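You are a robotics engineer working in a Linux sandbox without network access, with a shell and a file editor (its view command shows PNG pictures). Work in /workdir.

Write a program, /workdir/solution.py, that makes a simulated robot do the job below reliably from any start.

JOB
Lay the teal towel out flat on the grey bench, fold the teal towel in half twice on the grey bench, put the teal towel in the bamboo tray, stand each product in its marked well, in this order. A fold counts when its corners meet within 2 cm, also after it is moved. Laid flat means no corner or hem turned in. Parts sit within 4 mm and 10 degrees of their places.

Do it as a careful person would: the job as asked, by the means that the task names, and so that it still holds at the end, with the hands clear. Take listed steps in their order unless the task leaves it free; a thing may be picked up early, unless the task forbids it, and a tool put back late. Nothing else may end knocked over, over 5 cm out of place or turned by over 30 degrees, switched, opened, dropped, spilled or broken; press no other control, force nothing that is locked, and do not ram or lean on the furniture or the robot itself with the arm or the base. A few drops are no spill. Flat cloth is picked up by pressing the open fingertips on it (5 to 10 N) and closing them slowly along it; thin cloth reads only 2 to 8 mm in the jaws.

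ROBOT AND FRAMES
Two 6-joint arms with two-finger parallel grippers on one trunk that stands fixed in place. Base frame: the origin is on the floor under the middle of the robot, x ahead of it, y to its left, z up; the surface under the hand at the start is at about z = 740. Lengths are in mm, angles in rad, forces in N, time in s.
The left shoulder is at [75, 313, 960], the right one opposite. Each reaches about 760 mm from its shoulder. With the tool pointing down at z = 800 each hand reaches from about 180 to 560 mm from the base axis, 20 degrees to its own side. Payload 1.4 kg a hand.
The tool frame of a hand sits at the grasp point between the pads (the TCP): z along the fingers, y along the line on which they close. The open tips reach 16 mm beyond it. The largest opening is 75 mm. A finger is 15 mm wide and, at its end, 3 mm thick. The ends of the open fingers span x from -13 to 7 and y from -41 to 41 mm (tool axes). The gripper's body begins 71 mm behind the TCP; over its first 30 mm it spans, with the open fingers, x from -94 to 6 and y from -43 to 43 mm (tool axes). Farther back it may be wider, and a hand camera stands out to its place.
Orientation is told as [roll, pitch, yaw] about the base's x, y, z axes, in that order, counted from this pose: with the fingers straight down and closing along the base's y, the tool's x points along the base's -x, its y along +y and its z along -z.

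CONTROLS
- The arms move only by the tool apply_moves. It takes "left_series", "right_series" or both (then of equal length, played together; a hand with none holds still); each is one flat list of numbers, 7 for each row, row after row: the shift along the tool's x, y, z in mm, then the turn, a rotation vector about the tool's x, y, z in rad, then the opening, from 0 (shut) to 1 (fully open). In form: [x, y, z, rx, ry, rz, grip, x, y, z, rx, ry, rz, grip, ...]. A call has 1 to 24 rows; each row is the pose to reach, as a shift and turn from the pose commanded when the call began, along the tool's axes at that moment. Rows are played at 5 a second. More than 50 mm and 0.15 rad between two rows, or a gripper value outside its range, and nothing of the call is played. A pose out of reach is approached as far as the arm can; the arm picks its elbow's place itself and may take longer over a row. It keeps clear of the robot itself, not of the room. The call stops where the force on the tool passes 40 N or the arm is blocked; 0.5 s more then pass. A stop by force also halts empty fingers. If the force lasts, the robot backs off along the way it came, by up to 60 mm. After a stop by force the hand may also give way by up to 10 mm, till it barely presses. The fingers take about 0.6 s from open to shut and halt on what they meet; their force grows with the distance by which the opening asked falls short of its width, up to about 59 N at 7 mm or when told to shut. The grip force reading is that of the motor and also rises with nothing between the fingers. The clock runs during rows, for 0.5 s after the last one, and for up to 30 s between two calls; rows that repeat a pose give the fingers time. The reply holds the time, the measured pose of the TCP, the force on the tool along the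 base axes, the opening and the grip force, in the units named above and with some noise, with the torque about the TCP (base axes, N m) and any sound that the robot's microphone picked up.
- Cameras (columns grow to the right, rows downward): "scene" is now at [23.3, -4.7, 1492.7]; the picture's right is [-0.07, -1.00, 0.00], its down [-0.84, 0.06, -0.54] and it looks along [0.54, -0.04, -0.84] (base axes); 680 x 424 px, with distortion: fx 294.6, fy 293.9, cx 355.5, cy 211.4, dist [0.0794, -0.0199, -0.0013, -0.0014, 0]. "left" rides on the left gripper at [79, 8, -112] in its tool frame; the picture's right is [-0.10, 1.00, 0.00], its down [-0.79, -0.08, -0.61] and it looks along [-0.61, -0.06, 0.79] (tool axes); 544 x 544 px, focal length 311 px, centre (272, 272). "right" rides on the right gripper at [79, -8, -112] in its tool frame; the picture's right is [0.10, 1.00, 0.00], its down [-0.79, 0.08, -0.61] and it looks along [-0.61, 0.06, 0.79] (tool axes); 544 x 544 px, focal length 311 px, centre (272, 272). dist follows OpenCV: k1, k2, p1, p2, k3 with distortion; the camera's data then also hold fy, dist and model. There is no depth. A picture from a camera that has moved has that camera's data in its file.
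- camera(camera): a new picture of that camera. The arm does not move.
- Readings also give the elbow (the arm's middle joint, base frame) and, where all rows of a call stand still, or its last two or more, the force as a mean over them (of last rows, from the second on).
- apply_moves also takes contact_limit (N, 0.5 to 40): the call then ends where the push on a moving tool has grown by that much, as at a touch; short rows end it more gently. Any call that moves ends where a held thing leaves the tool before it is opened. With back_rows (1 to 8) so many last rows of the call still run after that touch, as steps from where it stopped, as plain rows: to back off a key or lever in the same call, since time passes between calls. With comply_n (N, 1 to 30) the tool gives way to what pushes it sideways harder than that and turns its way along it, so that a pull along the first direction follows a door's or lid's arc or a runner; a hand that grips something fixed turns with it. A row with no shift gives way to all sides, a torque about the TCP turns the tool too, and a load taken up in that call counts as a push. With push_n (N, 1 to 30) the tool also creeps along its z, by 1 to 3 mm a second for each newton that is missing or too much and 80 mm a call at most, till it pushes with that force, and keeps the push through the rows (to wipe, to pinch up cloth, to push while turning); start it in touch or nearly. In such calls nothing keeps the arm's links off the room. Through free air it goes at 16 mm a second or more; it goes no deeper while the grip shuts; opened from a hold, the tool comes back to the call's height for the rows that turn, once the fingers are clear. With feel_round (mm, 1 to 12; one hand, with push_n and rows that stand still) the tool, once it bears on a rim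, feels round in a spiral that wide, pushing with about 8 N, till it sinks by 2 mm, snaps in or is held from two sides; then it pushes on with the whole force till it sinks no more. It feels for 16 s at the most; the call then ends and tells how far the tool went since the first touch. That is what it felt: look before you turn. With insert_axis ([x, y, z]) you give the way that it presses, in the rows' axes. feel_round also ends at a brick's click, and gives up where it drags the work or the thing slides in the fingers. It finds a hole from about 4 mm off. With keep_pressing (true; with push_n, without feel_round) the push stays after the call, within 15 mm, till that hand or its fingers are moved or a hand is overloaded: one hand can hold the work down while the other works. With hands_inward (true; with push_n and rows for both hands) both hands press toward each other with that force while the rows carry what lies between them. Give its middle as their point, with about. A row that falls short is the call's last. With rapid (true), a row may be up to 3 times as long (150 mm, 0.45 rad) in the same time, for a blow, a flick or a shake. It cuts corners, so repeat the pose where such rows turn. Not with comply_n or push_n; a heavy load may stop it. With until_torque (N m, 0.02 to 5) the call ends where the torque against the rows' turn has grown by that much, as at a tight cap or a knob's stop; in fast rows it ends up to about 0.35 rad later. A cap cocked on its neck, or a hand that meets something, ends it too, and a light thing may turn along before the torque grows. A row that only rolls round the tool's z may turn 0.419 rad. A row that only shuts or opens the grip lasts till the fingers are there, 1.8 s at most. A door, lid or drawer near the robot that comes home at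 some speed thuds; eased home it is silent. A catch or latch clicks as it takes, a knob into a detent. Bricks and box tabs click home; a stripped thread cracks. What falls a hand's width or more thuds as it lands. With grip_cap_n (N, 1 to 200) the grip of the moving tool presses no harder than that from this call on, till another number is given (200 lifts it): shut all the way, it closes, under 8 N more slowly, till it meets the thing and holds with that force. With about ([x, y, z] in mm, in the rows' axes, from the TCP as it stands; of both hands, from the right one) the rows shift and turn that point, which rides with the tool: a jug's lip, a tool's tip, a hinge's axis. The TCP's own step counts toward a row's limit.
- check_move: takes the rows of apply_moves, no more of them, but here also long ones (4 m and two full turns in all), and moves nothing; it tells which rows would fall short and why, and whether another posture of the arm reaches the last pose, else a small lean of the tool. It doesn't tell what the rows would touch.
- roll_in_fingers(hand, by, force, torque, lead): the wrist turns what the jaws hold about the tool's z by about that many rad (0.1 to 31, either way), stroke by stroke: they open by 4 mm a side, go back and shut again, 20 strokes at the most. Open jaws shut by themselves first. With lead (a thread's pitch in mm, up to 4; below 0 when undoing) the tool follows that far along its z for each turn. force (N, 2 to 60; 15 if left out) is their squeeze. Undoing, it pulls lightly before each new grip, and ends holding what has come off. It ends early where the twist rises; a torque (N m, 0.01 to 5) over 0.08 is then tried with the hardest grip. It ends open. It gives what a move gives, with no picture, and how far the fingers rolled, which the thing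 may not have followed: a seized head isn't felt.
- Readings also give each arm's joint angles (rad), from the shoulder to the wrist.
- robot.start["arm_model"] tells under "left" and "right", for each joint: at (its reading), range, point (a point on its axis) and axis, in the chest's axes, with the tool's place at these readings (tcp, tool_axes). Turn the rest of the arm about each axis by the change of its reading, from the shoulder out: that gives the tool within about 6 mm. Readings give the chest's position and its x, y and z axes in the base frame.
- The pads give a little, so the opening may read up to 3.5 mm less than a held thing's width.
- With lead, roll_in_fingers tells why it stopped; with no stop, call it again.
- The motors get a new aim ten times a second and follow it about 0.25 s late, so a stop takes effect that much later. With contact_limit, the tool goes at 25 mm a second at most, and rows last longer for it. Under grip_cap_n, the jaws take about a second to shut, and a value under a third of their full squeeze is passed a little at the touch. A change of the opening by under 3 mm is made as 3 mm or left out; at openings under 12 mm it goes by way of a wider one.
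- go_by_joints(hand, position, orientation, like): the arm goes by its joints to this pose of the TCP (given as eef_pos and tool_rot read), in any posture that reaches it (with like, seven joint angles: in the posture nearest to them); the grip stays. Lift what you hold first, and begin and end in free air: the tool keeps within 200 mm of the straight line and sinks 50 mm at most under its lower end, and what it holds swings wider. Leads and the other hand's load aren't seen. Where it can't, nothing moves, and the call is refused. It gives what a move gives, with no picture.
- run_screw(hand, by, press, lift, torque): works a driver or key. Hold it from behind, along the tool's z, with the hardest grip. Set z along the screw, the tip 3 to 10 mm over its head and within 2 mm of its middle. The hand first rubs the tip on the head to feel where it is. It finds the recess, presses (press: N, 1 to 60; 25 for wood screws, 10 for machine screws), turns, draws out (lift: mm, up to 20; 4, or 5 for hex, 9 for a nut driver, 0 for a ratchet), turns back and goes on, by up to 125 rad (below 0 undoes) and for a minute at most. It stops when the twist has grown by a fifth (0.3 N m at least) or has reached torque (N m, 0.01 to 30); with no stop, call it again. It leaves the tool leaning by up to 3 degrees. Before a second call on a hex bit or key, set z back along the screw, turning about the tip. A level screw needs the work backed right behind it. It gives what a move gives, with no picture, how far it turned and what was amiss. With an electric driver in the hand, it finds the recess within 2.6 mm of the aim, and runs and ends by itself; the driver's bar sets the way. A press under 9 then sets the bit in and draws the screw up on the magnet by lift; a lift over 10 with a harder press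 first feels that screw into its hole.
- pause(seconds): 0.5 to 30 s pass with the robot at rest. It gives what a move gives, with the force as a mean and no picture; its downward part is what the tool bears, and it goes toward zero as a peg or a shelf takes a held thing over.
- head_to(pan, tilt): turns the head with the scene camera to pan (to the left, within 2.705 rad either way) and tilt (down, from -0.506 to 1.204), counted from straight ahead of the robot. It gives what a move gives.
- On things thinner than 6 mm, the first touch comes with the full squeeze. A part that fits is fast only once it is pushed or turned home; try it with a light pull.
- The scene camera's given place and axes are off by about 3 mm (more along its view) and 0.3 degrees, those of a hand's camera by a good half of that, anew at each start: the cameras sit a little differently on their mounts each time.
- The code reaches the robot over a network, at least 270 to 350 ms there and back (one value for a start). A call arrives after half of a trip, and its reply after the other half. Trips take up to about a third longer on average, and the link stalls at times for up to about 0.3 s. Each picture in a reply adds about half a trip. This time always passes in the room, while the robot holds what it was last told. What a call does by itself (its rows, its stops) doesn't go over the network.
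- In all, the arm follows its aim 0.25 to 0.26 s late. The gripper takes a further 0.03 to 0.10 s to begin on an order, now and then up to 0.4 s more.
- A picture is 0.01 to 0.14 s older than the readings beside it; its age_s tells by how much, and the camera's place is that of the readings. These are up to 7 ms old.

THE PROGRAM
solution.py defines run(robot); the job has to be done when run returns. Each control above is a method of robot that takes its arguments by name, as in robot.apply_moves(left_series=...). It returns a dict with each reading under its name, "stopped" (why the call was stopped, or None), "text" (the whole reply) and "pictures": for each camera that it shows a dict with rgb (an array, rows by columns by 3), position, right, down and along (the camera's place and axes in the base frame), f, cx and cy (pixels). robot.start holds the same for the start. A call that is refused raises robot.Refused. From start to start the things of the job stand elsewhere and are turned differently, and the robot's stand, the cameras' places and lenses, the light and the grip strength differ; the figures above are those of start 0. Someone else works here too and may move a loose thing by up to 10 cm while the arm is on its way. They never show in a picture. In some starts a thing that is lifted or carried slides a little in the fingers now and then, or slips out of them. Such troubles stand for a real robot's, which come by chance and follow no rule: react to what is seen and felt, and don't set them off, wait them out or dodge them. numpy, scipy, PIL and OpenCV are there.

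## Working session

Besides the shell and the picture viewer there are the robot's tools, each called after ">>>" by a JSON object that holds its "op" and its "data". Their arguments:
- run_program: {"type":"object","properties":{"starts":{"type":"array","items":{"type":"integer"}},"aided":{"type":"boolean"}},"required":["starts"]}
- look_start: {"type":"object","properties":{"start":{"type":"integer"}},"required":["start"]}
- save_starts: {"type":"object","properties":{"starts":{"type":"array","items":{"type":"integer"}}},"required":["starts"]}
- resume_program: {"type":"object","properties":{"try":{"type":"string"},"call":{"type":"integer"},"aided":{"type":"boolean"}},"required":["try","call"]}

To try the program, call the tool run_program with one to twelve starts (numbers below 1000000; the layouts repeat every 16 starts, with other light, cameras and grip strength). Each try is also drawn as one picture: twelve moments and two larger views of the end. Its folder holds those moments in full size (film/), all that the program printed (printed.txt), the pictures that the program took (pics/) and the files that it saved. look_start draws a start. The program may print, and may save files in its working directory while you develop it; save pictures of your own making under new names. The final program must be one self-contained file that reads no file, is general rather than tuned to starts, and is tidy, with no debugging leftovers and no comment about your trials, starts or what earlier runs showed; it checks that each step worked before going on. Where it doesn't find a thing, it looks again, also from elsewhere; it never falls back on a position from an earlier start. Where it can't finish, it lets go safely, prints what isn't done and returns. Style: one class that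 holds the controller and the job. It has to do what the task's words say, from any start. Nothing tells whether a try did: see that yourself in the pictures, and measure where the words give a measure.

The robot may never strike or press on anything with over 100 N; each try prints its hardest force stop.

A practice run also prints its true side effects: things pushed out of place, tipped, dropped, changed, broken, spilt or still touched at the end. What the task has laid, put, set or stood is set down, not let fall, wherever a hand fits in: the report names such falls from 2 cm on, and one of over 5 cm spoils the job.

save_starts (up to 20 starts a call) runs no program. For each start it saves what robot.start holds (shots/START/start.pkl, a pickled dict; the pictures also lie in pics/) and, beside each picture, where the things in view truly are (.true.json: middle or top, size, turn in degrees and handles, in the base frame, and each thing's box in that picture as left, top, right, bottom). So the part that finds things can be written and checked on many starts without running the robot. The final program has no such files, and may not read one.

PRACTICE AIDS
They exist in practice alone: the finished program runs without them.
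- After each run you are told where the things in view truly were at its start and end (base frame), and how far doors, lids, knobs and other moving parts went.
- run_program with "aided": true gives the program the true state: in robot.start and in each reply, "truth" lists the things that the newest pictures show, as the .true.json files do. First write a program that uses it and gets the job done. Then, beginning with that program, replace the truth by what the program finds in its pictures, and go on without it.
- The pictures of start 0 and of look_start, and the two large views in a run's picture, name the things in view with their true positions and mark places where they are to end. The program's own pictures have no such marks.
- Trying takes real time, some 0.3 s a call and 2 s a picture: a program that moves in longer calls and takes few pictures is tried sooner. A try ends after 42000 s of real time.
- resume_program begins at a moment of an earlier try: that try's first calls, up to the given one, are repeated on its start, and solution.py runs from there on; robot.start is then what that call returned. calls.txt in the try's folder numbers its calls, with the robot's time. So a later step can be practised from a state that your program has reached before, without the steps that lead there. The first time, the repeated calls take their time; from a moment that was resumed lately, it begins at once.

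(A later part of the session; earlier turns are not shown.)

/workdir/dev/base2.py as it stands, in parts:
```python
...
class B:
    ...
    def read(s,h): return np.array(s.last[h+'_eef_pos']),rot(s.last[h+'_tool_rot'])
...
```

```bash
cd /workdir && for d in runs/110_*; do echo $d; tail -12 $d/out.txt 2>/dev/null || tail -12 $d/printed.txt; done | cut -c1-220 | head -120; cat dev/x41.py | head -80
```

```text
runs/110_start284
243 cam scene look/report/even [[567, -364, 752], [569, -367, 748], [566, -375, 773], [563, -358, 754]] 777.0 0.27
244 571.9 carry/travel/pat r tips [ 530.6 -391.4  814.6] err [-0.7  1.3  1.6] [-0.7 -0.2  0.2] F [0.4, 0.4, -0.1] gap 45.0
245 573.2 press/pat/even r tips [ 529.7 -392.1  775. ] err [-1.5  0.6 -2. ] [-0.6  0.1  0.2] F [-0.3, 0.4, 0.0] gap 45.0
246 574.9 press/pat/even r tips [ 531.7 -392.1  760.1] err [-1.1  1.   6.1] [-0.6  0.1  0.2] F [-3.8, 1.3, 3.7] gap 45.0
247 576.4 carry/rise/pat r tips [ 530.7 -390.6  804.2] err [-0.8  1.6 -5.8] [-0.5  0.5  0.3] F [-1.1, 0.5, -1.6] gap 45.0
248 cam scene look/report/even [[567, -364, 753], [569, -367, 748], [566, -374, 774], [563, -358, 754]] 777.0 0.27
249 580.0 carry/travel/pat r tips [ 484.2 -392.2  811.8] err [ 0.1  2.2 -1.2] [-0.6  0.1  0.3] F [-0.4, 0.8, 0.7] gap 75.0
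250 581.2 press/pat/even r tips [ 485.2 -393.5  776. ] err [ 1.2  0.9 -1. ] [-0.6  0.3  0.3] F [0.9, 0.3, 0.3] gap 75.0
251 582.9 press/pat/even r tips [ 485.7 -394.7  760.7] err [2.7 0.5 6.7] [-0.7 -0.3  0.4] F [-0.1, 0.5, 3.7] gap 75.0
252 585.0 shift/pat/even r tips [ 479.4 -410.7  760.3] err [10.8 10.   6.2] [ 1.4 -2.   0.9] F [3.6, 1.1, 3.6] gap 75.0
253 586.5 carry/rise/pat r tips [ 478.2 -407.8  806. ] err [-1.1  2.6 -4.2] [0.8 0.3 0.2] F [-2.6, 0.5, -1.2] gap 75.0
254 cam scene look/report/even [[563, -377, 753], [564, -381, 748], [561, -388, 772], [560, -370, 754]] 779.0 0.27
runs/110_start286
179 cam scene look/report/even [[500, -339, 748], [501, -330, 755], [503, -327, 760], [504, -342, 765]] 779.0 0.27
180 427.9 carry/travel/pat r tips [ 482.6 -381.3  817. ] err [0.1 0.  4. ] [-0.1 -0.4  0. ] F [0.1, 1.3, 0.0] gap 44.7
181 429.2 press/pat/even r tips [ 481.4 -381.3  780.4] err [-0.9  0.   3.4] [-0.1  0.1  0. ] F [-0.1, 0.3, 0.9] gap 44.7
182 431.0 press/pat/even r tips [ 484.1 -380.3  761.2] err [0.8 1.  7.2] [-0.1 -0.1  0.2] F [-1.6, 0.1, 3.8] gap 44.7
183 432.5 carry/rise/pat r tips [ 483.8 -380.6  808.3] err [-0.2 -0.3 -2.9] [0.1 0.3 0.1] F [-1.0, 1.2, -2.1] gap 44.7
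184 cam scene look/report/even [[500, -339, 748], [501, -330, 754], [503, -327, 760], [504, -342, 765]] 779.0 0.27
185 436.1 carry/travel/pat r tips [ 446.3 -413.5  817.3] err [-0.6 -0.9  4.3] [-0.1 -0.  -0.1] F [-0.9, 0.7, 0.1] gap 74.8
186 437.4 press/pat/even r tips [ 446.  -412.4  777.8] err [-1.   0.2  0.8] [-0.1  0.   0. ] F [-0.2, 0.4, 0.5] gap 74.8
187 439.2 press/pat/even r tips [ 447.5 -413.1  761.6] err [-0.5 -0.5  7.6] [-0.1  0.1  0. ] F [-0.5, 1.3, 3.2] gap 74.8
188 441.4 shift/pat/even r tips [ 450.  -432.8  761.5] err [-2.8  9.   7.5] [1.5 0.4 0.3] F [-1.5, 3.1, 3.3] gap 74.8
189 442.9 carry/rise/pat r tips [ 448.  -429.8  808.5] err [-2.1  2.7 -3. ] [ 1.  -0.2  0. ] F [3.0, -1.5, -1.1] gap 74.8
190 cam scene look/report/even [[503, -355, 748], [504, -346, 755], [505, -341, 761], [507, -358, 765]] 779.0 0.27
runs/110_start287
164 cam scene look/report/even [[402, -325, 748], [406, -318, 754], [404, -312, 748], [399, -307, 772]] 783.0 0.26
165 375.4 carry/travel/pat r tips [ 377.5 -364.8  815.8] err [ 0.5 -0.4  2.8] [ 0.1 -0.1 -0.1] F [-3.6, 2.9, 1.5] gap 44.9
166 376.6 press/pat/even r tips [ 376.6 -364.9  778.8] err [-0.4 -0.4  1.8] [ 0.1 -0.1 -0.2] F [-0.4, -0.4, 1.4] gap 44.9
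167 378.3 press/pat/even r tips [ 377.8 -364.5  760.7] err [ 0.4 -0.5  6.5] [ 0.1 -0.2 -0.1] F [-0.2, 0.2, 3.4] gap 44.7
168 379.7 carry/rise/pat r tips [ 376.5 -363.6  808.3] err [-1.3  0.9 -2.5] [ 0.2 -0.1 -0.1] F [0.0, -0.6, -1.0] gap 44.9
169 cam scene look/report/even [[402, -325, 748], [406, -318, 754], [404, -312, 748], [399, -307, 772]] 783.0 0.26
170 383.4 carry/travel/pat r tips [ 341.7 -394.7  814.8] err [0.3 0.7 1.8] [-0.1 -0.4 -0.1] F [0.5, 0.5, 1.1] gap 74.8
171 384.6 press/pat/even r tips [ 341.2 -394.5  778.1] err [-0.1  0.8  1.1] [ 0.  0. -0.] F [-0.4, 0.6, 0.7] gap 74.8
172 386.3 press/pat/even r tips [ 341.6 -395.4  760.2] err [0.2 0.7 5.3] [ 0.   0.1 -0. ] F [-1.0, 0.7, 4.8] gap 74.7
173 388.5 shift/pat/even r tips [ 342.6 -414.4  760.8] err [-3.4 10.7  5.9] [2.6 0.4 0.1] F [-0.6, 3.2, 3.4] gap 74.8
174 390.0 carry/rise/pat r tips [ 342.6 -412.1  808.9] err [ 0.   2.  -1.9] [ 0.8 -0.1  0.1] F [2.1, -0.6, -2.7] gap 74.8
175 cam scene look/report/even [[403, -341, 748], [407, -333, 756], [405, -327, 748], [399, -323, 772]] 783.0 0.25
runs/110_start288
162 cam scene look/report/even [[492, -338, 748], [495, -335, 753], [492, -332, 758], [496, -342, 772]] 786.0 0.26
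163 384.6 carry/travel/pat r tips [ 452.4 -367.8  815.7] err [-0.   0.4  2.7] [-0.1 -0.2 -0.2] F [-0.5, 0.4, 1.5] gap 45.1
164 385.8 press/pat/even r tips [ 451.9 -367.1  778.5] err [-0.4  1.   1.5] [ 0.1  0.2 -0.2] F [0.7, 0.3, 0.4] gap 45.1
165 387.5 press/pat/even r tips [ 453.5 -368.2  763.7] err [0.6 0.9 9.7] [ 0.1 -0.  -0.2] F [-2.4, 1.0, 5.1] gap 45.1
166 388.9 carry/rise/pat r tips [ 451.3 -367.9  810.3] err [-2.1  0.2 -3.4] [ 0.1  0.2 -0.1] F [-0.9, -0.3, -1.4] gap 45.1
167 cam scene look/report/even [[492, -338, 748], [495, -335, 753], [492, -332, 758], [496, -342, 771]] 786.0 0.26
168 392.5 carry/travel/pat r tips [ 405.7 -375.2  816.4] err [-0.2  0.8  3.4] [-0.1 -0.2 -0.2] F [0.0, 0.9, 0.2] gap 75.1
169 393.8 press/pat/even r tips [ 405.7 -375.9  780.1] err [-0.2  0.1  3.1] [-0.   0.  -0.2] F [0.4, 0.7, 0.6] gap 75.1
170 395.5 press/pat/even r tips [ 406.2 -375.9  762.5] err [0.1 0.2 8.5] [ 0.1 -0.1 -0.1] F [-2.1, 1.0, 8.0] gap 75.1
171 397.7 shift/pat/even r tips [ 400.  -395.   763.1] err [5.  8.5 9.1] [ 1.5 -1.1  0.3] F [0.3, 2.2, 4.2] gap 75.1
172 399.2 carry/rise/pat r tips [ 397.7 -394.1  810.9] err [-2.3  0.6 -2.2] [ 1.  -0.3 -0.2] F [3.5, -2.1, -3.1] gap 75.1
173 cam scene look/report/even [[486, -354, 748], [489, -351, 752], [487, -347, 757], [491, -358, 767]] 784.0 0.26
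runs/110_start289
158 cam scene look/report/even [[436, -253, 748], [437, -243, 754], [434, -240, 762], [439, -249, 766]] 784.0 0.27
159 360.3 carry/travel/pat r tips [ 419.5 -296.6  814.4] err [-1.6  1.6  1.4] [ 0.1 -0.  -0.1] F [0.1, 0.2, 0.4] gap 45.0
160 361.5 press/pat/even r tips [ 419.1 -297.   778.8] err [-2.1  1.2  1.8] [ 0.1 -0.2 -0.1] F [-0.3, 0.2, 1.3] gap 45.0
161 363.2 press/pat/even r tips [ 421.3 -297.7  760.8] err [-2.   1.8  6.8] [ 0.1 -0.1  0. ] F [-1.3, 1.2, 3.9] gap 45.0
162 364.6 carry/rise/pat r tips [ 418.7 -297.3  808.1] err [-2.5  0.4 -2.8] [ 0.1  0.2 -0. ] F [-0.3, 0.1, -1.1] gap 45.0
163 cam scene look/report/even [[436, -253, 748], [437, -243, 754], [434, -240, 762], [439, -249, 766]] 784.0 0.27
164 368.2 carry/travel/pat r tips [ 393.4 -335.4  815.7] err [ 1.7 -0.4  2.7] [-0.  -0.2  0. ] F [-0.9, 0.1, 1.0] gap 74.9
165 369.5 press/pat/even r tips [ 392.4 -336.6  780. ] err [ 0.8 -1.5  3. ] [-0.   0.2  0. ] F [0.5, 0.6, 0.3] gap 74.9
166 371.2 press/pat/even r tips [ 393.5 -335.7  761.1] err [ 2.7 -2.2  7.1] [-0.1 -0.3  0.1] F [0.2, 0.1, 3.8] gap 74.9
167 373.4 shift/pat/even r tips [ 396.6 -351.4  760.9] err [-4.   9.9  6.9] [2.  0.6 0.2] F [-2.1, 2.2, 3.7] gap 74.9
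168 374.9 carry/rise/pat r tips [ 396.1 -349.4  807.7] err [-0.5  1.6 -3.2] [1.2 0.1 0. ] F [1.0, -1.4, -2.5] gap 74.9
169 cam scene look/report/even [[439, -264, 748], [439, -255, 754], [437, -250, 760], [442, -261, 766]] 783.0 0.26
runs/110_start290
169 cam scene look/report/even [[371, -232, 748], [365, -233, 755], [369, -232, 760], [372, -237, 765]] 781.0 0.26
170 388.2 carry/travel/pat r tips [ 346.2 -288.9  815.7] err [0.2 0.6 2.7] [ 0.  -0.3 -0.2] F [-0.1, 0.8, 0.8] gap 45.1
171 389.5 press/pat/even r tips [ 346.  -289.3  778.4] err [0.1 0.3 1.4] [ 0.  -0.2 -0.2] F [-0.1, -0.3, 1.0] gap 45.1
172 391.1 press/pat/even r tips [ 347.8 -289.4  759.5] err [2.1 0.6 4.3] [ 0.  -0.3 -0.2] F [-0.8, 1.2, 2.7] gap 45.1
173 392.6 carry/rise/pat r tips [ 347.  -289.2  807.8] err [-0.7  0.1 -1.6] [ 0.1  0.5 -0.2] F [1.2, -0.6, -2.9] gap 45.1
174 cam scene look/report/even [[371, -232, 748], [365, -233, 754], [369, -232, 760], [372, -237, 765]] 781.0 0.26
175 396.1 carry/travel/pat r tips [ 315.3 -325.5  815.2] err [ 1.3 -1.2  2.2] [-0.1 -0.5 -0.1] F [-0.4, 0.3, 1.0] gap 74.9
176 397.4 press/pat/even r tips [ 313.6 -324.9  779.3] err [-0.2 -0.7  2.3] [-0.  -0.1  0. ] F [-1.8, 0.7, 0.6] gap 74.9
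177 399.0 press/pat/even r tips [ 315.5 -324.8  759.3] err [ 1.4 -1.2  3.2] [-0.1 -0.2  0.2] F [-0.9, -1.6, 2.9] gap 74.9
178 401.0 shift/pat/even r tips [ 318.2 -344.7  759.2] err [-3.6  7.2  3.1] [1.7 0.4 0.3] F [-2.1, 3.6, 3.5] gap 74.9
179 402.5 carry/rise/pat r tips [ 318.1 -342.5  808.2] err [-0.1  1.9 -0.9] [1.1 0.2 0.1] F [0.6, -1.0, -1.0] gap 74.9
180 cam scene look/report/even [[373, -243, 748], [366, -244, 754], [371, -243, 760], [373, -252, 765]] 780.0 0.26
runs/110_start293
170 cam scene look/report/even [[479, -339, 748], [477, -337, 757], [482, -336, 767], [481, -346, 769]] 781.0 0.26
171 400.0 carry/travel/pat r tips [ 441.1 -380.7  817.3] err [-0.7  0.8  4.3] [-0.  -0.4 -0.2] F [0.8, -0.5, 0.7] gap 45.0
172 401.2 press/pat/even r tips [ 441. -381.  779.] err [-0.7  0.4  2. ] [ 0.2 -0.1 -0.2] F [-0.6, 0.0, 0.3] gap 45.0
173 402.9 press/pat/even r tips [ 443.4 -381.7  757.8] err [1.  0.2 3.8] [ 0.1 -0.3 -0.2] F [0.6, -0.5, 2.2] gap 45.0
174 404.3 carry/rise/pat r tips [ 441.8 -381.8  803.2] err [-1.6 -0.1 -4.6] [ 0.2  0.2 -0.2] F [-2.2, 0.5, -3.3] gap 45.0
175 cam scene look/report/even [[479, -339, 748], [477, -337, 757], [482, -336, 767], [481, -346, 768]] 781.0 0.26
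176 407.8 carry/travel/pat r tips [ 398.8 -401.9  813.9] err [ 0.8 -2.5  0.9] [ 0.  -0.2 -0.1] F [1.4, 0.1, 1.4] gap 75.0
177 409.0 press/pat/even r tips [ 397.1 -400.9  777.7] err [-1.  -1.6  0.7] [-0.  -0.2 -0.1] F [-0.7, 0.0, 0.8] gap 75.0
178 410.6 press/pat/even r tips [ 397.8 -399.7  757.1] err [-1.2 -1.8  3.1] [-0.  -0.4 -0. ] F [-5.7, 0.6, 2.5] gap 75.0
179 412.6 shift/pat/even r tips [ 393.9 -422.4  757.4] err [-0.2  4.8  3.4] [ 0.8 -0.6  0.2] F [-1.7, 3.1, 1.2] gap 75.0
180 414.1 carry/rise/pat r tips [ 392.5 -420.6  802.8] err [-1.4  1.5 -4.6] [ 1.  -0.4  0.1] F [1.6, -1.4, -0.6] gap 75.0
181 cam scene look/report/even [[475, -342, 751], [472, -338, 758], [477, -337, 765], [476, -356, 766]] 780.0 0.27
runs/110_start297
158 cam scene look/report/even [[449, -307, 748], [444, -303, 751], [448, -303, 756], [450, -308, 776]] 779.0 0.25
159 353.4 carry/travel/pat r tips [ 422.4 -352.1  814.8] err [ 1.7 -0.3  1.8] [-0.1 -0.3 -0. ] F [0.6, 0.0, 0.6] gap 44.6
160 354.6 press/pat/even r tips [ 421.2 -351.7  778.1] err [0.5 0.1 1.1] [-0.1 -0.1 -0. ] F [2.8, -1.1, -2.5] gap 44.6
161 356.2 press/pat/even r tips [ 422.5 -352.2  760.5] err [ 2.3 -0.2  6.5] [-0.2 -0.6 -0. ] F [-0.3, 0.5, 3.0] gap 44.6
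162 357.6 carry/rise/pat r tips [ 422.6 -351.8  807.9] err [ 0.2  0.4 -2.6] [ 0.1  0.2 -0. ] F [-0.4, 0.7, -1.5] gap 44.6
163 cam scene look/report/even [[449, -307, 748], [444, -303, 751], [448, -303, 756], [450, -308, 777]] 780.0 0.25
164 361.0 carry/travel/pat r tips [ 383.9 -379.1  816.3] err [1.6 0.3 3.3] [-0.2 -0.3  0. ] F [0.0, 0.2, 1.5] gap 74.6
165 362.2 press/pat/even r tips [ 381.5 -378.9  777.4] err [-0.7  0.4  0.4] [-0.1 -0.   0. ] F [-0.4, 0.3, 0.4] gap 74.6
166 363.8 press/pat/even r tips [ 383.3 -379.   760.4] err [0.3 0.7 6.4] [-0.1 -0.1  0. ] F [-2.5, 1.5, 3.4] gap 74.6
167 365.8 shift/pat/even r tips [ 384.8 -398.9  761.2] err [-0.1 10.2  7.2] [ 2.3 -0.2  0.4] F [-3.1, 3.7, 4.1] gap 74.6
168 367.1 carry/rise/pat r tips [ 385.7 -396.4  809.9] err [ 0.8  2.2 -1.3] [ 0.9 -0.3 -0. ] F [2.3, -2.0, -1.6] gap 74.6
169 cam scene look/report/even [[451, -321, 748], [446, -317, 751], [450, -317, 756], [453, -324, 776]] 779.0 0.26
runs/110_start302
158 cam scene look/report/even [[511, -345, 748], [519, -338, 752], [526, -324, 757], [524, -337, 769]] 783.0 0.27
159 369.4 carry/travel/pat r tips [ 504.3 -377.4  816. ] err [2.1 1.  3. ] [ 0.  -0.3 -0.1] F [0.2, 1.3, -0.2] gap 45.1
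160 370.7 press/pat/even r tips [ 503.4 -377.5  779.2] err [1.4 0.9 2.2] [ 0.1  0.  -0.1] F [-4.5, 2.4, 1.7] gap 45.1
161 372.4 press/pat/even r tips [ 503.9 -379.4  760.3] err [ 3.2 -0.1  6.3] [ 0.  -0.2 -0.1] F [4.7, -0.5, 1.0] gap 45.1
162 373.9 carry/rise/pat r tips [ 504.1 -378.4  806.5] err [ 0.3  1.  -3.7] [ 0.2  0.3 -0.1] F [-0.8, 0.8, -1.3] gap 45.1
163 cam scene look/report/even [[511, -345, 748], [519, -337, 753], [526, -323, 760], [524, -337, 769]] 783.0 0.27
164 377.5 carry/travel/pat r tips [ 468.3 -410.1  815.5] err [ 1.2 -0.1  2.5] [-0.1 -0.2 -0.2] F [0.9, -0.4, 1.5] gap 75.0
165 378.8 press/pat/even r tips [ 468.4 -411.   778.9] err [ 1.4 -1.   1.9] [ 0.1 -0.  -0.2] F [1.5, -0.5, 0.7] gap 75.0
166 380.5 press/pat/even r tips [ 468.2 -410.2  760.5] err [ 2.6 -1.2  6.5] [-0.1 -0.4 -0.1] F [1.1, -0.6, 3.2] gap 75.0
167 382.6 shift/pat/even r tips [ 471.3 -431.6  760.7] err [0.5 6.6 6.7] [1.  0.  0.2] F [-2.8, 2.1, 1.9] gap 75.0
168 384.1 carry/rise/pat r tips [ 471.4 -428.4  807.1] err [ 0.1  2.9 -3.7] [ 1.  -0.1  0.3] F [4.6, -1.5, -2.4] gap 75.0
169 cam scene look/report/even [[513, -356, 748], [522, -349, 753], [529, -335, 760], [528, -357, 771]] 783.0 0.27
runs/110_start306
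150 cam scene look/report/even [[385, -228, 748], [382, -229, 753], [392, -226, 759], [392, -236, 785]] 785.0 0.26
151 334.8 carry/travel/pat r tips [ 373.9 -282.   815.3] err [1.5 0.9 2.3] [-0.1 -0.4  0.1] F [1.7, -0.1, 1.4] gap 44.4
def main(j,s):
    towel_hooks(j,s,480)
    j.calibrate(); s.mark('cal')
    def report(tag):
        j.look('scene'); t=s.truth['bamboo tray']; T=s.truth['teal towel']
        f=[*t['centre'][:2],squared(t['yaw'])]; ORD.setdefault('home',f)
        c=relative(f,np.array(T['own_corners'])[ORD['o']]); d=np.linalg.norm(c[:,None,:2]-c[:,:2],axis=-1).max()
        print('\n'+tag,'y'+fmt(c[:,1]),'z'+fmt(c[:,2]-745),'d%.0f top%.0f t%.0f'%(d,T['top_z']-745,relative(ORD['home'],at_height(f,0))[1]),end='')
    def pat(stack,y,back=0,opening=45,inset=35):
        tray=j.tray_frame(); x=relative(tray,stack[2])[0]-inset; R=facing(tray[2]-90); p=placed(tray,(x,y,TRAY_FLOOR+18))
        j.travel(j.station({'right':(p+50*UP,R)}),opening=opening); R=j.eased('right',p,R)[1]
        j.press({'right':(p,R)},opening,9)
        if back: j.shift(['right'],-back*heading(tray[2]+90),step=6)
        j.rise(['right'],50)
    def even(stack,limit):
        home=j.tray_frame(); report('in'); s.mark('in')
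        for to in (-37,-29):
            stack=j.push_stack(stack,to,home); report('push')
        s.mark('pushed')
        pat(stack,88); report('pat')
        pat(stack,65); report('pat2')
        pat(stack,40,30,OPEN,75); report('slide')
        return 0
    j.even_out=even
    while True:
        j.lane=j.find_lane(j.survey(['tray']))
        j.fold_twice(j.lay_flat(),30)
        if j.tidy(32): break
    j.stow(99)
```

```bash
cd /workdir && cat > tmp/zs.py <<'E'
import re,sys,glob,numpy as np
for d in sorted(sum((glob.glob('runs/%s_*'%r) for r in sys.argv[1:]),[])):
    last=None; act='';out=[]
    try: L=open(d+'/out.txt').read().split('\n')
    except: continue
    for l in L:
        m=re.match(r'(\d+) [\d.]+ (\S+) [rl] ',l)
        if m:
            for k in ('stroke_stack','put_in_tray','sweep_tray','slide','unfold','/fold/','pat'):
                if k in m[2]+'/' : act=k.strip('/')[:5]
        m=re.match(r'(\d+) cam scene (\S+) (\[\[.*\]\]) (\S+) (\S+)',l)
        if m and float(m[5])<0.3:
            c=np.array(eval(m[3]),float)
            if np.ptp(c[:,:2],axis=0).max()>45 or (last is not None and (c==last).all()): continue
            last=c; c=c[np.argsort(c[:,2])]
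            out.append('%s:%d/%d'%(act,np.linalg.norm((c[-1]-c[0])[:2]),c[-1,2]-c[0,2]))
    print(d[5:],' '.join(out))
E
python3 tmp/zs.py 107 108 110 111
```

```text
107_start256 fold:23/18 strok:26/17 fold:8/25 slide:8/24 put_i:17/24 sweep:15/24 sweep:14/27 sweep:14/27 sweep:12/33 sweep:13/33
107_start257 fold:7/30 strok:7/21 slide:8/21 put_i:14/21 sweep:14/21 sweep:14/21
107_start258 fold:11/27 slide:11/28 put_i:11/26 sweep:9/27
107_start259 fold:4/17 strok:20/12 slide:18/12 put_i:22/11 sweep:22/11
107_start261 fold:4/26 strok:5/22
107_start263 fold:30/37 strok:25/27
107_start265 fold:15/23 strok:5/19 slide:5/19 put_i:6/19 sweep:7/28
107_start266 fold:3/29 slide:4/28 put_i:11/28 sweep:9/28 sweep:5/28
107_start267 fold:8/26 strok:16/22
107_start269 
107_start271 fold:2/26 strok:16/19 slide:15/19 put_i:21/19 sweep:21/19 sweep:21/19 sweep:19/27
107_start283 
108_start284 fold:11/27 strok:3/20 slide:2/20 put_i:3/20 sweep:2/29
108_start285 
108_start286 fold:1/25 slide:3/24 put_i:8/23 sweep:7/24 sweep:6/23
108_start287 fold:5/32 strok:4/22 slide:4/22 put_i:10/22 sweep:9/22 sweep:8/31
108_start288 fold:12/25 strok:7/19 slide:7/19 put_i:5/19 sweep:6/20 sweep:7/48 fold:28/38 strok:14/18
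108_start289 fold:9/23 slide:8/20 put_i:5/18 sweep:4/18 sweep:5/33
108_start290 fold:18/28 strok:8/19 slide:8/20 put_i:5/18 sweep:6/17 sweep:6/45
108_start291 fold:1/24 slide:1/24 put_i:9/24 sweep:5/47
108_start293 fold:1/25 slide:3/25 put_i:11/23 sweep:10/23 sweep:10/42
108_start297 fold:13/21 slide:10/23 put_i:10/22 sweep:8/23 sweep:5/35
108_start299 fold:6/16 slide:8/15 put_i:12/17 sweep:4/17
108_start315 fold:14/21
110_start284 fold:8/27 slide:7/25 put_i:13/24 sweep:11/25 sweep:9/29 pat:8/25 pat:7/26 pat:7/24
110_start286 fold:8/19 strok:1/18 slide:2/18 put_i:4/17 sweep:4/17 sweep:4/17 pat:5/17 pat:5/17 pat:5/17
110_start287 fold:18/17 slide:18/16 put_i:19/15 sweep:17/19 sweep:17/26 pat:18/24 pat:18/24
110_start288 fold:15/27 slide:13/25 put_i:5/17 sweep:5/17 sweep:4/26 pat:5/24 pat:5/23 pat:6/19
110_start289 fold:9/22 strok:2/18 slide:3/18 put_i:6/18 sweep:5/18 sweep:5/18 pat:4/18
110_start290 fold:10/18 slide:10/18 put_i:11/17 sweep:8/17 sweep:5/18 pat:5/17 pat:5/17 pat:9/17
110_start293 fold:4/17 slide:5/17 put_i:10/15 sweep:8/17 sweep:7/20 pat:7/21 pat:7/20 pat:14/15
110_start297 fold:15/18 strok:4/16 slide:5/16 put_i:2/17 sweep:2/33 sweep:2/35 pat:1/28 pat:1/29 pat:3/28
110_start302 fold:2/25 strok:16/20 slide:14/21 put_i:15/22 sweep:14/21 sweep:14/22 pat:15/21 pat:15/21 pat:15/23
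110_start306 fold:3/27 slide:7/27 put_i:15/27 sweep:15/27 sweep:10/38 pat:10/37 pat:9/36 pat:11/33
111_start312 fold:7/18 strok:8/17 slide:8/17 put_i:8/17 sweep:8/17
111_start313 
111_start314 fold:7/27 slide:21/26 put_i:23/23 sweep:22/23 sweep:17/24
111_start316 
111_start317 fold:2/26 slide:2/26 put_i:9/26 sweep:8/25 sweep:8/25 sweep:6/25 sweep:6/25
111_start318 fold:15/31 slide:13/29 put_i:11/27 sweep:12/27 sweep:4/49
111_start319 fold:18/19 strok:3/19 slide:6/19 put_i:10/20 sweep:10/28 sweep:5/38
111_start320 fold:9/18 slide:12/18 put_i:13/17 sweep:10/27
111_start321 fold:4/23 slide:5/22 put_i:3/22 sweep:2/22
111_start322 fold:33/18 strok:29/17 fold:26/18 strok:35/21
111_start323 fold:21/18 strok:29/14 slide:26/14 put_i:29/14 sweep:20/11 fold:17/23 strok:19/21
111_start324 fold:6/29 strok:3/21 slide:4/21 put_i:8/21 sweep:9/22 sweep:9/22
```

```bash
cd /workdir && ls runs/112_start332/pics | grep right | tail -8; ls runs/112_start326/pics | grep right | tail -4;  ls runs/112_start331/pics | grep right | tail -4; cat tmp/hv.py; cat dev/hooks.py
```

```text
267_right.json
267_right.png
274_right.json
274_right.png
285_right.json
285_right.png
310_right.json
310_right.png
608_right.json
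608_right.png
622_right.json
622_right.png
284_right.json
284_right.png
298_right.json
298_right.png
"hv.py RUN:lo:hi ... raw pictures of all cameras"
exec(open('/workdir/tmp/fl.py').read().split("if __name__")[0])
ims=[]; S=int(os.environ.get('S',300))
for run in sys.argv[1:]:
    for j,v in scenes(run,os.environ.get('P',''),os.environ.get('C','scene,left,right').split(',')):
        if v['camera']=='scene': im=topview(v,490/S)
        else:
            im=show(v)
            if v['c'] is not None:
                for k,q in enumerate(project(v,v['c'])): cv2.circle(im,tuple(q.astype(int)),3,[(0,0,255),(0,255,255)][k%2],-1)
            im=cv2.resize(im[:400,72:472],(S,S),interpolation=cv2.INTER_AREA); cv2.putText(im,f"{v['run']}:{v['n']} {v['camera']}",(2,11),0,0.4,(0,0,255),1,cv2.LINE_AA)
        ims.append(im)
sheet(ims,int(os.environ.get('W',6))); print(len(ims))
ORD={}
def fmt(x): return str(np.round(x).astype(int).tolist()).replace(' ','')
def towel_hooks(j,s,limit):
    def corners(): return np.array(s.truth['teal towel']['own_corners'])
    def tw(layers,q,L,a): s.p('TW',layers,q.round().tolist(),L.round(),round(a,3),corners().tolist()); ORD['q']=q; s.mark('tw%d'%s.n)
    def gap(i,h,g,hid=0):
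        c=corners(); s.p('PEEK',{11:'f1',17:'f2',22:'tray'}[round(h-BENCH)],'right',s.n,g)
        if h==BENCH+11:
            if i==3:
                r=np.argsort(c[:,1]); R=sorted(r[:2],key=lambda i:c[i,2]); Lf=sorted(r[2:],key=lambda i:c[i,2]); ORD['o']=[R[0],R[1],Lf[1],Lf[0]]
                A,B,C,D=c[ORD['o']]; u=unit(at_height(A+B-C-D,0)); F=np.array([u,np.cross(u,UP)]).T
                print('f1',fmt([(B-A)@F,(C-D)@F*[-1,1]]),end='')
            print(' m%.0f'%g,end='' if i==3 else '|')
        else:
            A,B,C,D=c[ORD.get('o',[0,1,2,3])]; q=ORD['q']; q=np.roll(q,3-np.linalg.norm(q-c.mean(0),axis=1).argmin(),0); yaw=bearing(q[1]+q[2]-q[0]-q[3]); F=np.array([-heading(yaw),heading(yaw+90)]).T
            x=fmt(np.array([B-A,C-A,D-A])@F); d=np.linalg.norm(c[:,None,:2]-c[:,:2],axis=-1).max()
            print('TRAY' if h==BENCH+22 else '',x,'%.0f m%.0f'%(d,g),end=' ')
    def again():
        print('AGAIN',int(j.reading['clock']),end=' '); s.mark('again%d'%s.n)
    def held(c):
        h='left' if j.holds('left') or j.pose('left')[0][2]<880 else 'right'
        s.p('HOLD',h,s.n,round(c[2]),j.gap(h)); ORD['new']=h
        print('%s%d/%.0f'%(h[0].upper(),c[2],j.gap(h)),end='')
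    def hung(c):
        T=corners(); d=np.linalg.norm(T-j.tips('right'),axis=1); k=d.argmin(); s.p('HANG',s.n,d.round(),c)
        if ORD.pop('new',0)=='right': print('n%d'%(d<60).sum(),end='')
        if c is None: print('.',end='')
        else:
            e=np.linalg.norm(T[:,:2]-c[0][:2],axis=1); print('+' if e.min()<18 and (e.argmin()-k)%2 else '-',end='')
    def top(h,o): print('%s%d:%.0f'%(h[0],o,j.gap(h)),end=' ')
    s.__dict__.update(top=top,tw=tw,gap=gap,again=again,held=held,hung=hung)
    p=s.p
    def guard(*a):
        p(*a)
        if a[0]=='DRAPE': print('D%d:%.0f,%.0f'%(a[1],j.gap('left'),j.gap('right'))+'s'*int(sum(a[3])>0),end='')
        if a[0]=='FOLDGAP': print('g%.0f,%.0f'%(j.gap('left'),j.gap('right')),end='')
        if a[0] in('PUSH','WALL'):
            t=s.truth['bamboo tray']; c=relative([*t['centre'][:2],squared(t['yaw'])],corners()[ORD.get('o',[0,1,2,3])])
            if a[0]=='WALL': print('A%.0f D%.0f/%.0f'%(c[0,1],c[3,1],a[1]),end='|')
        if a[0]=='HID': print('h%.0f,%.0f'%a[1:],end='|')
        if a[0]=='BACK': print('BACK%.0f'%a[1],end=' ')
        if a[0]=='FLAT':
            print(' %d'%(100*a[1]),end=' ')
            if j.reading['clock']>limit: raise RuntimeError('long')
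    s.p=guard
```

```bash
cd /workdir && python3 -c "
import cv2,numpy as np,glob
ims=[]
for s in range(325,337):
    f=sorted(glob.glob('runs/112_start%d/pics/*_right.png'%s),key=lambda f:int(f.split('/')[-1].split('_')[0]))[-1]
    im=cv2.imread(f)[60:400,100:440]; im=cv2.resize(im,(400,400)); cv2.putText(im,str(s),(4,18),0,0.6,(0,0,255),2); ims.append(im)
cv2.imwrite('tmp/a.png',np.vstack([np.hstack(ims[i:i+4]) for i in (0,4,8)]))
"
```

```text
(no output)
```

View /workdir/tmp/a.png

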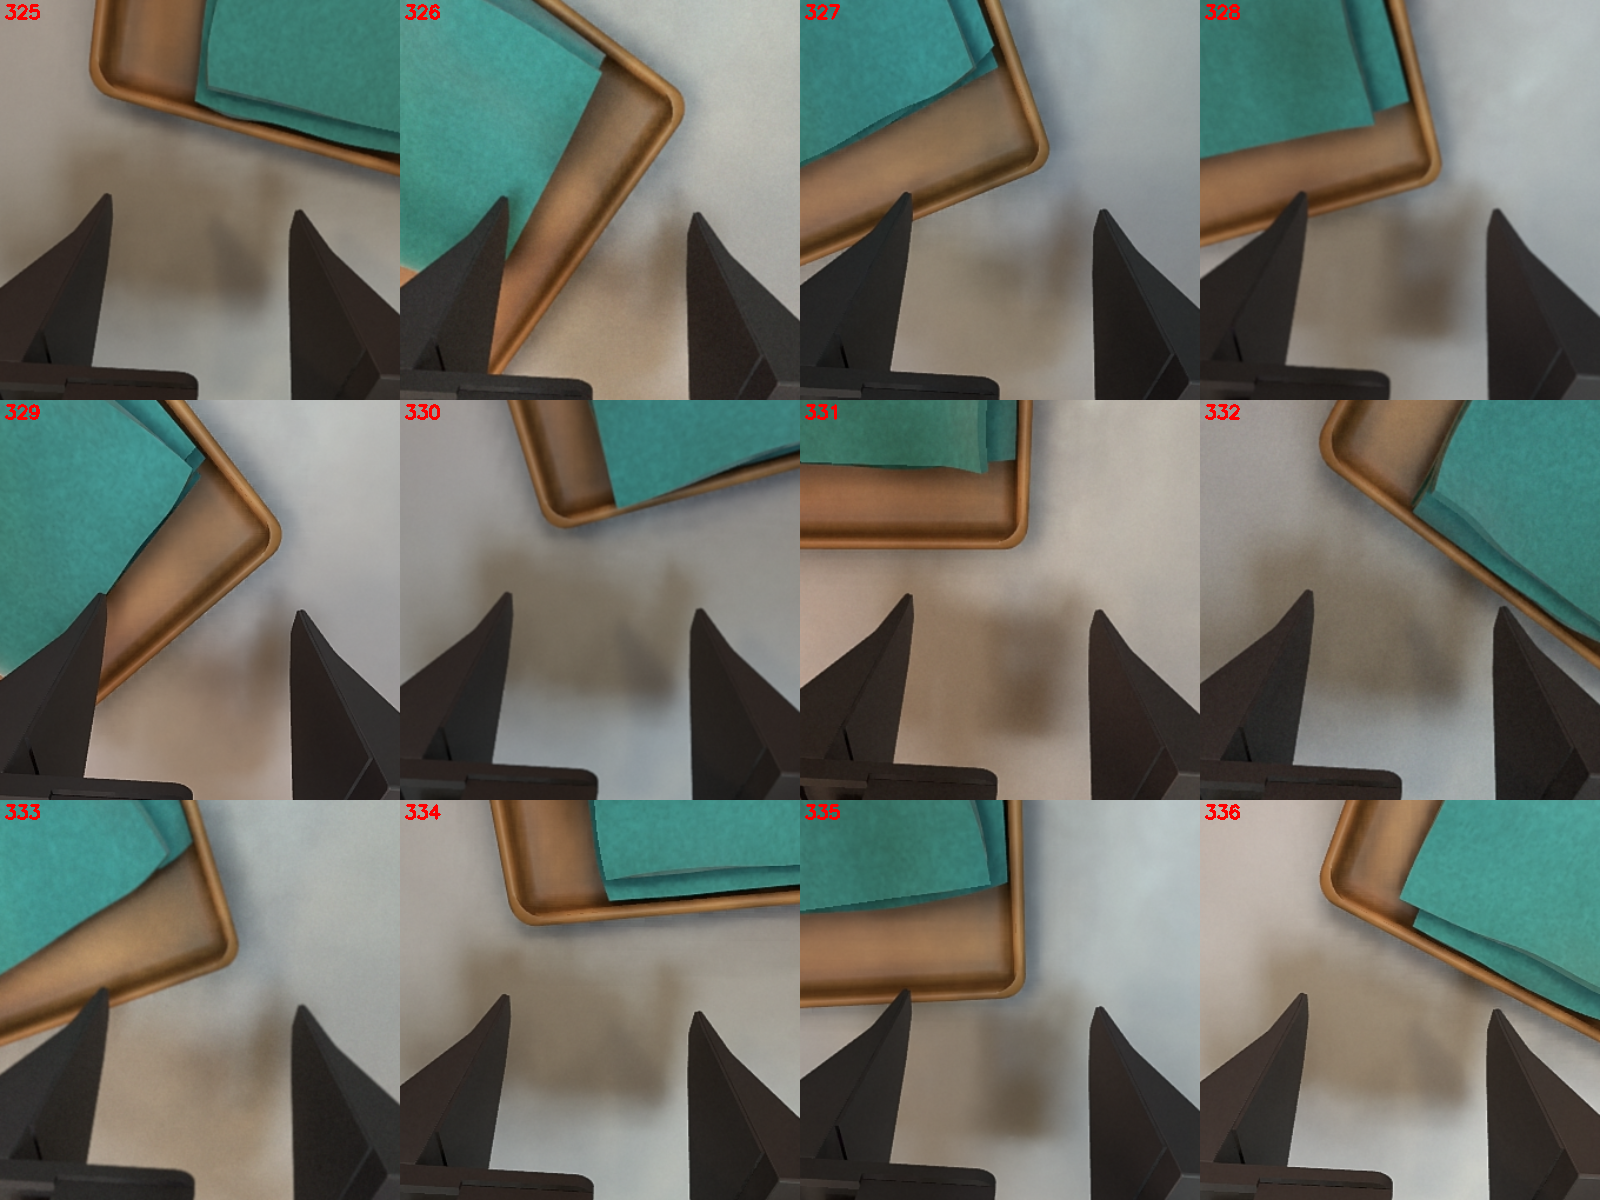

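```bash
cd /workdir && head -5 runs/112_start328/calls.txt; ls runs/112_start328/pics | wc -l; ls runs/112_start328/pics | grep -c scene.png; cat > tmp/sc.py <<'E'
import cv2,numpy as np,glob,sys,os
d=sys.argv[1]; lo,hi=int(sys.argv[2]),int(sys.argv[3]); W=int(os.environ.get('W',12))
fs=sorted(glob.glob('runs/%s/pics/*_scene.png'%d),key=lambda f:int(f.split('/')[-1].split('_')[0]))
ims=[]
for f in fs:
    n=int(f.split('/')[-1].split('_')[0])
    if lo<=n<=hi:
        im=cv2.resize(cv2.imread(f)[160:340,280:560],(160,103),interpolation=cv2.INTER_AREA); cv2.putText(im,str(n),(2,11),0,0.4,(0,0,255),1); ims.append(im)
print(len(ims))
while len(ims)%W: ims.append(ims[0]*0)
cv2.imwrite('tmp/a.png',np.vstack([np.hstack(ims[i:i+W]) for i in range(0,len(ims),W)]))
E
python3 tmp/sc.py 112_start328 0 2000
```

```text
1 3.8 s apply_moves
2 4.2 s camera
3 9.9 s apply_moves
4 10.4 s camera
5 11.4 s camera
864
172
172
```

View /workdir/tmp/a.png

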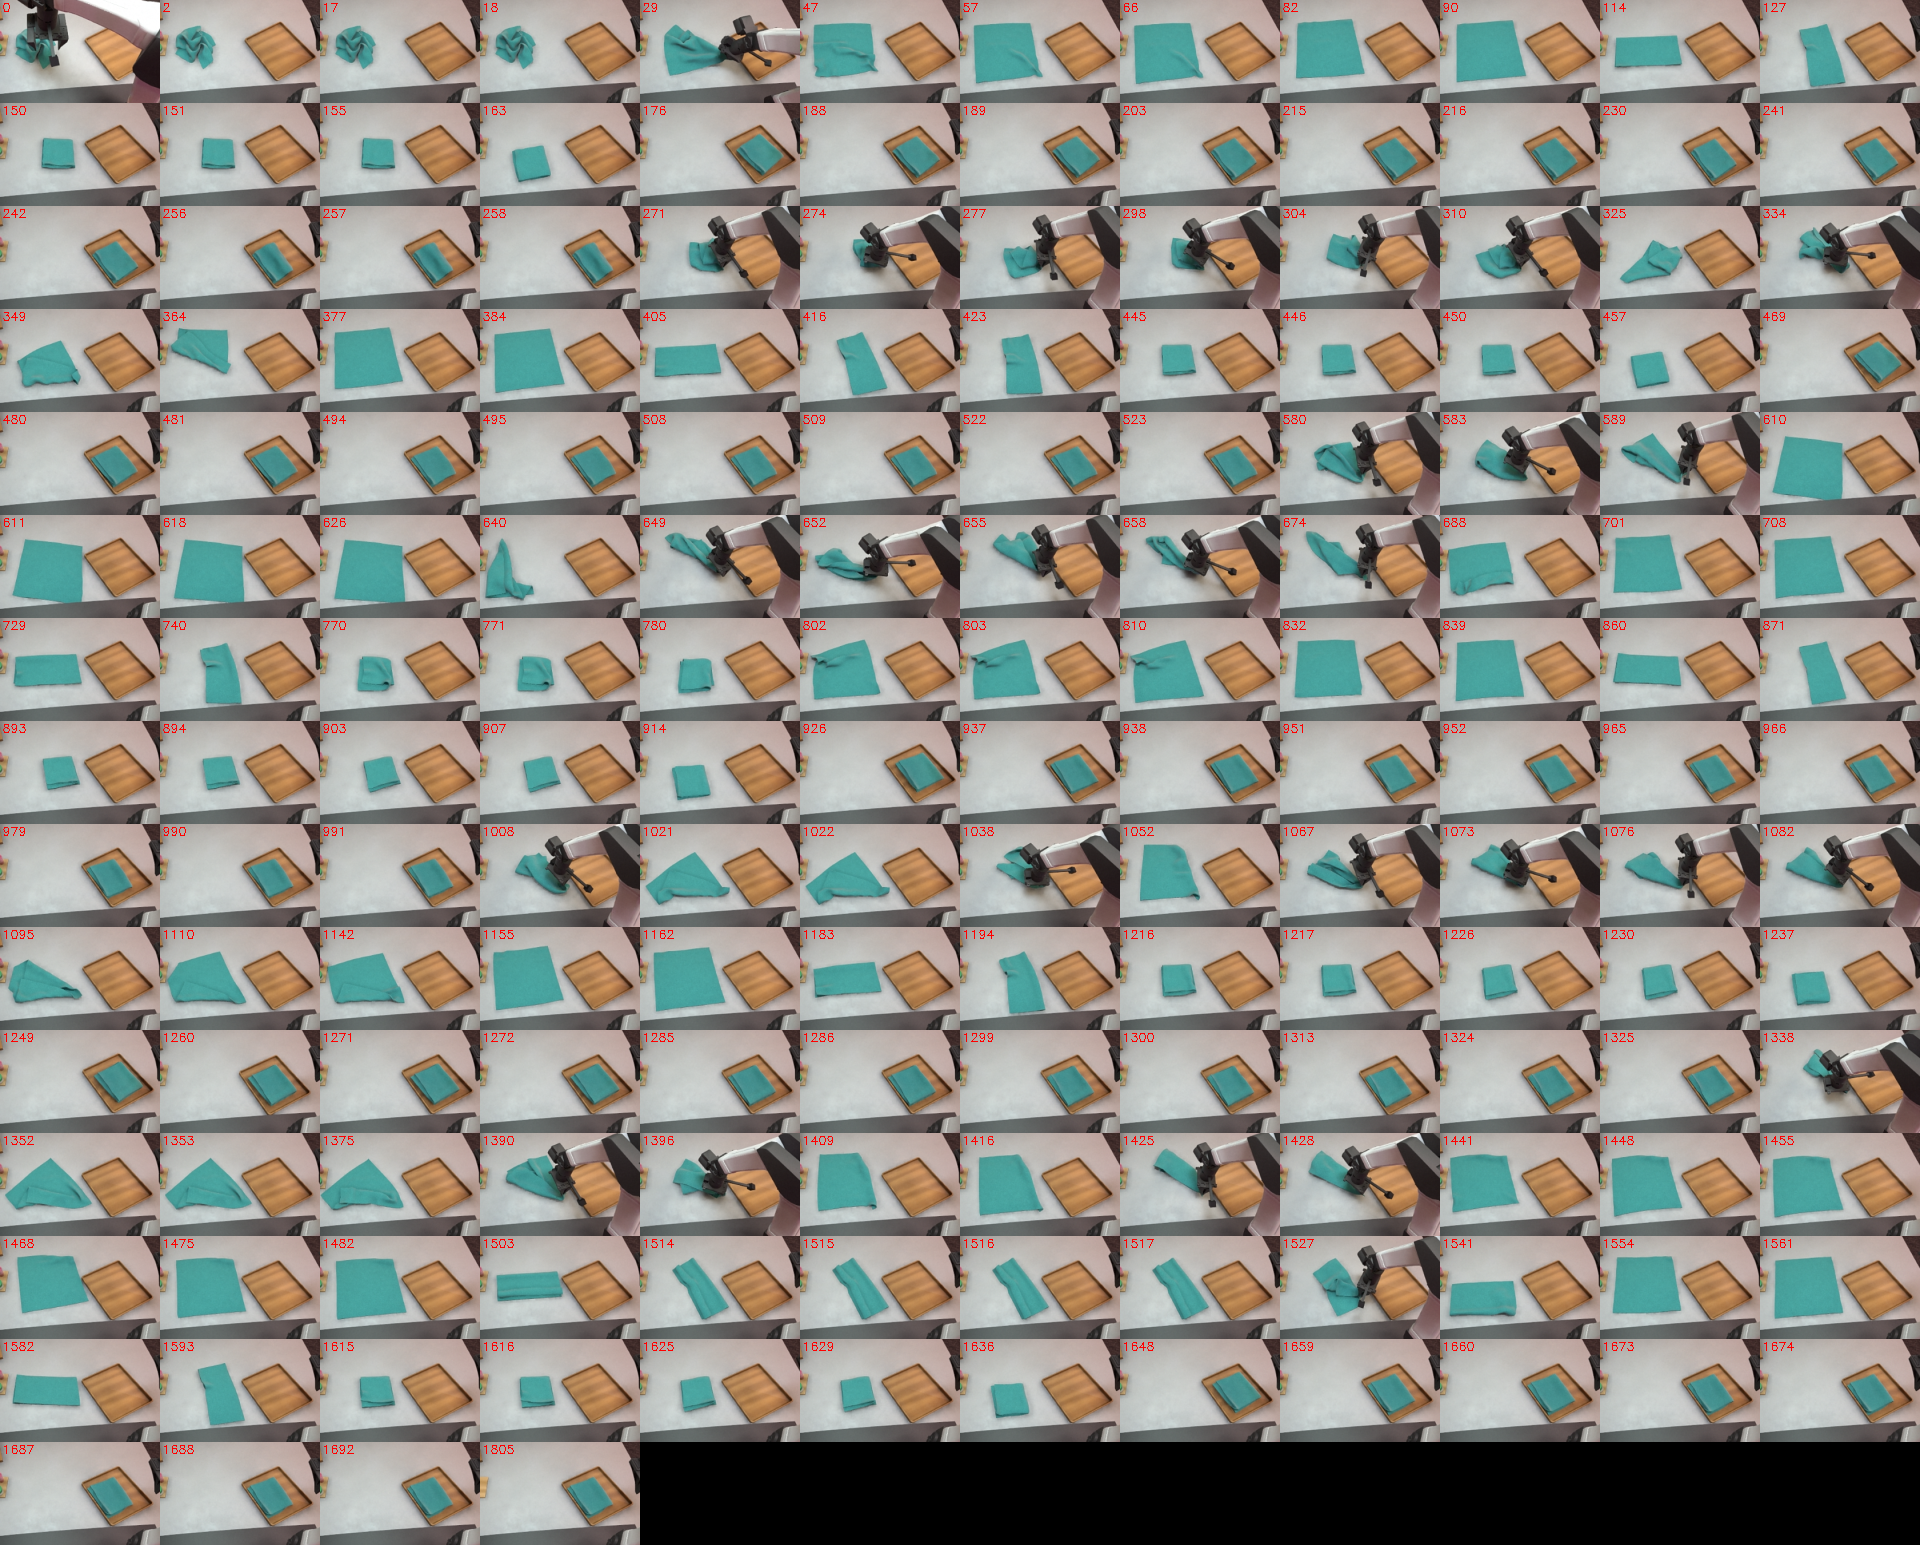

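```bash
cd /workdir && cat > tmp/hc.py <<'E'
import cv2,numpy as np,glob,sys,os
d=sys.argv[1]; W=int(os.environ.get('W',7)); S=int(os.environ.get('S',270))
R=[tuple(map(int,a.split(':'))) for a in sys.argv[2:]]
fs=sorted(glob.glob('runs/%s/pics/*_right.png'%d),key=lambda f:int(f.split('/')[-1].split('_')[0]))
rows=[]
for lo,hi in R:
    ims=[]
    for f in fs:
        n=int(f.split('/')[-1].split('_')[0])
        if lo<=n<=hi:
            im=cv2.resize(cv2.imread(f)[0:360,92:452],(S,S),interpolation=cv2.INTER_AREA); cv2.putText(im,str(n),(2,14),0,0.5,(0,0,255),1); ims.append(im)
    rows.append(np.hstack((ims+[ims[0]*0]*W)[:W]))
cv2.imwrite('tmp/a.png',np.vstack(rows))
E
python3 tmp/hc.py 112_start328 151:258 446:527 903:995 1226:1329 1625:1692
```

```text
(no output)
```

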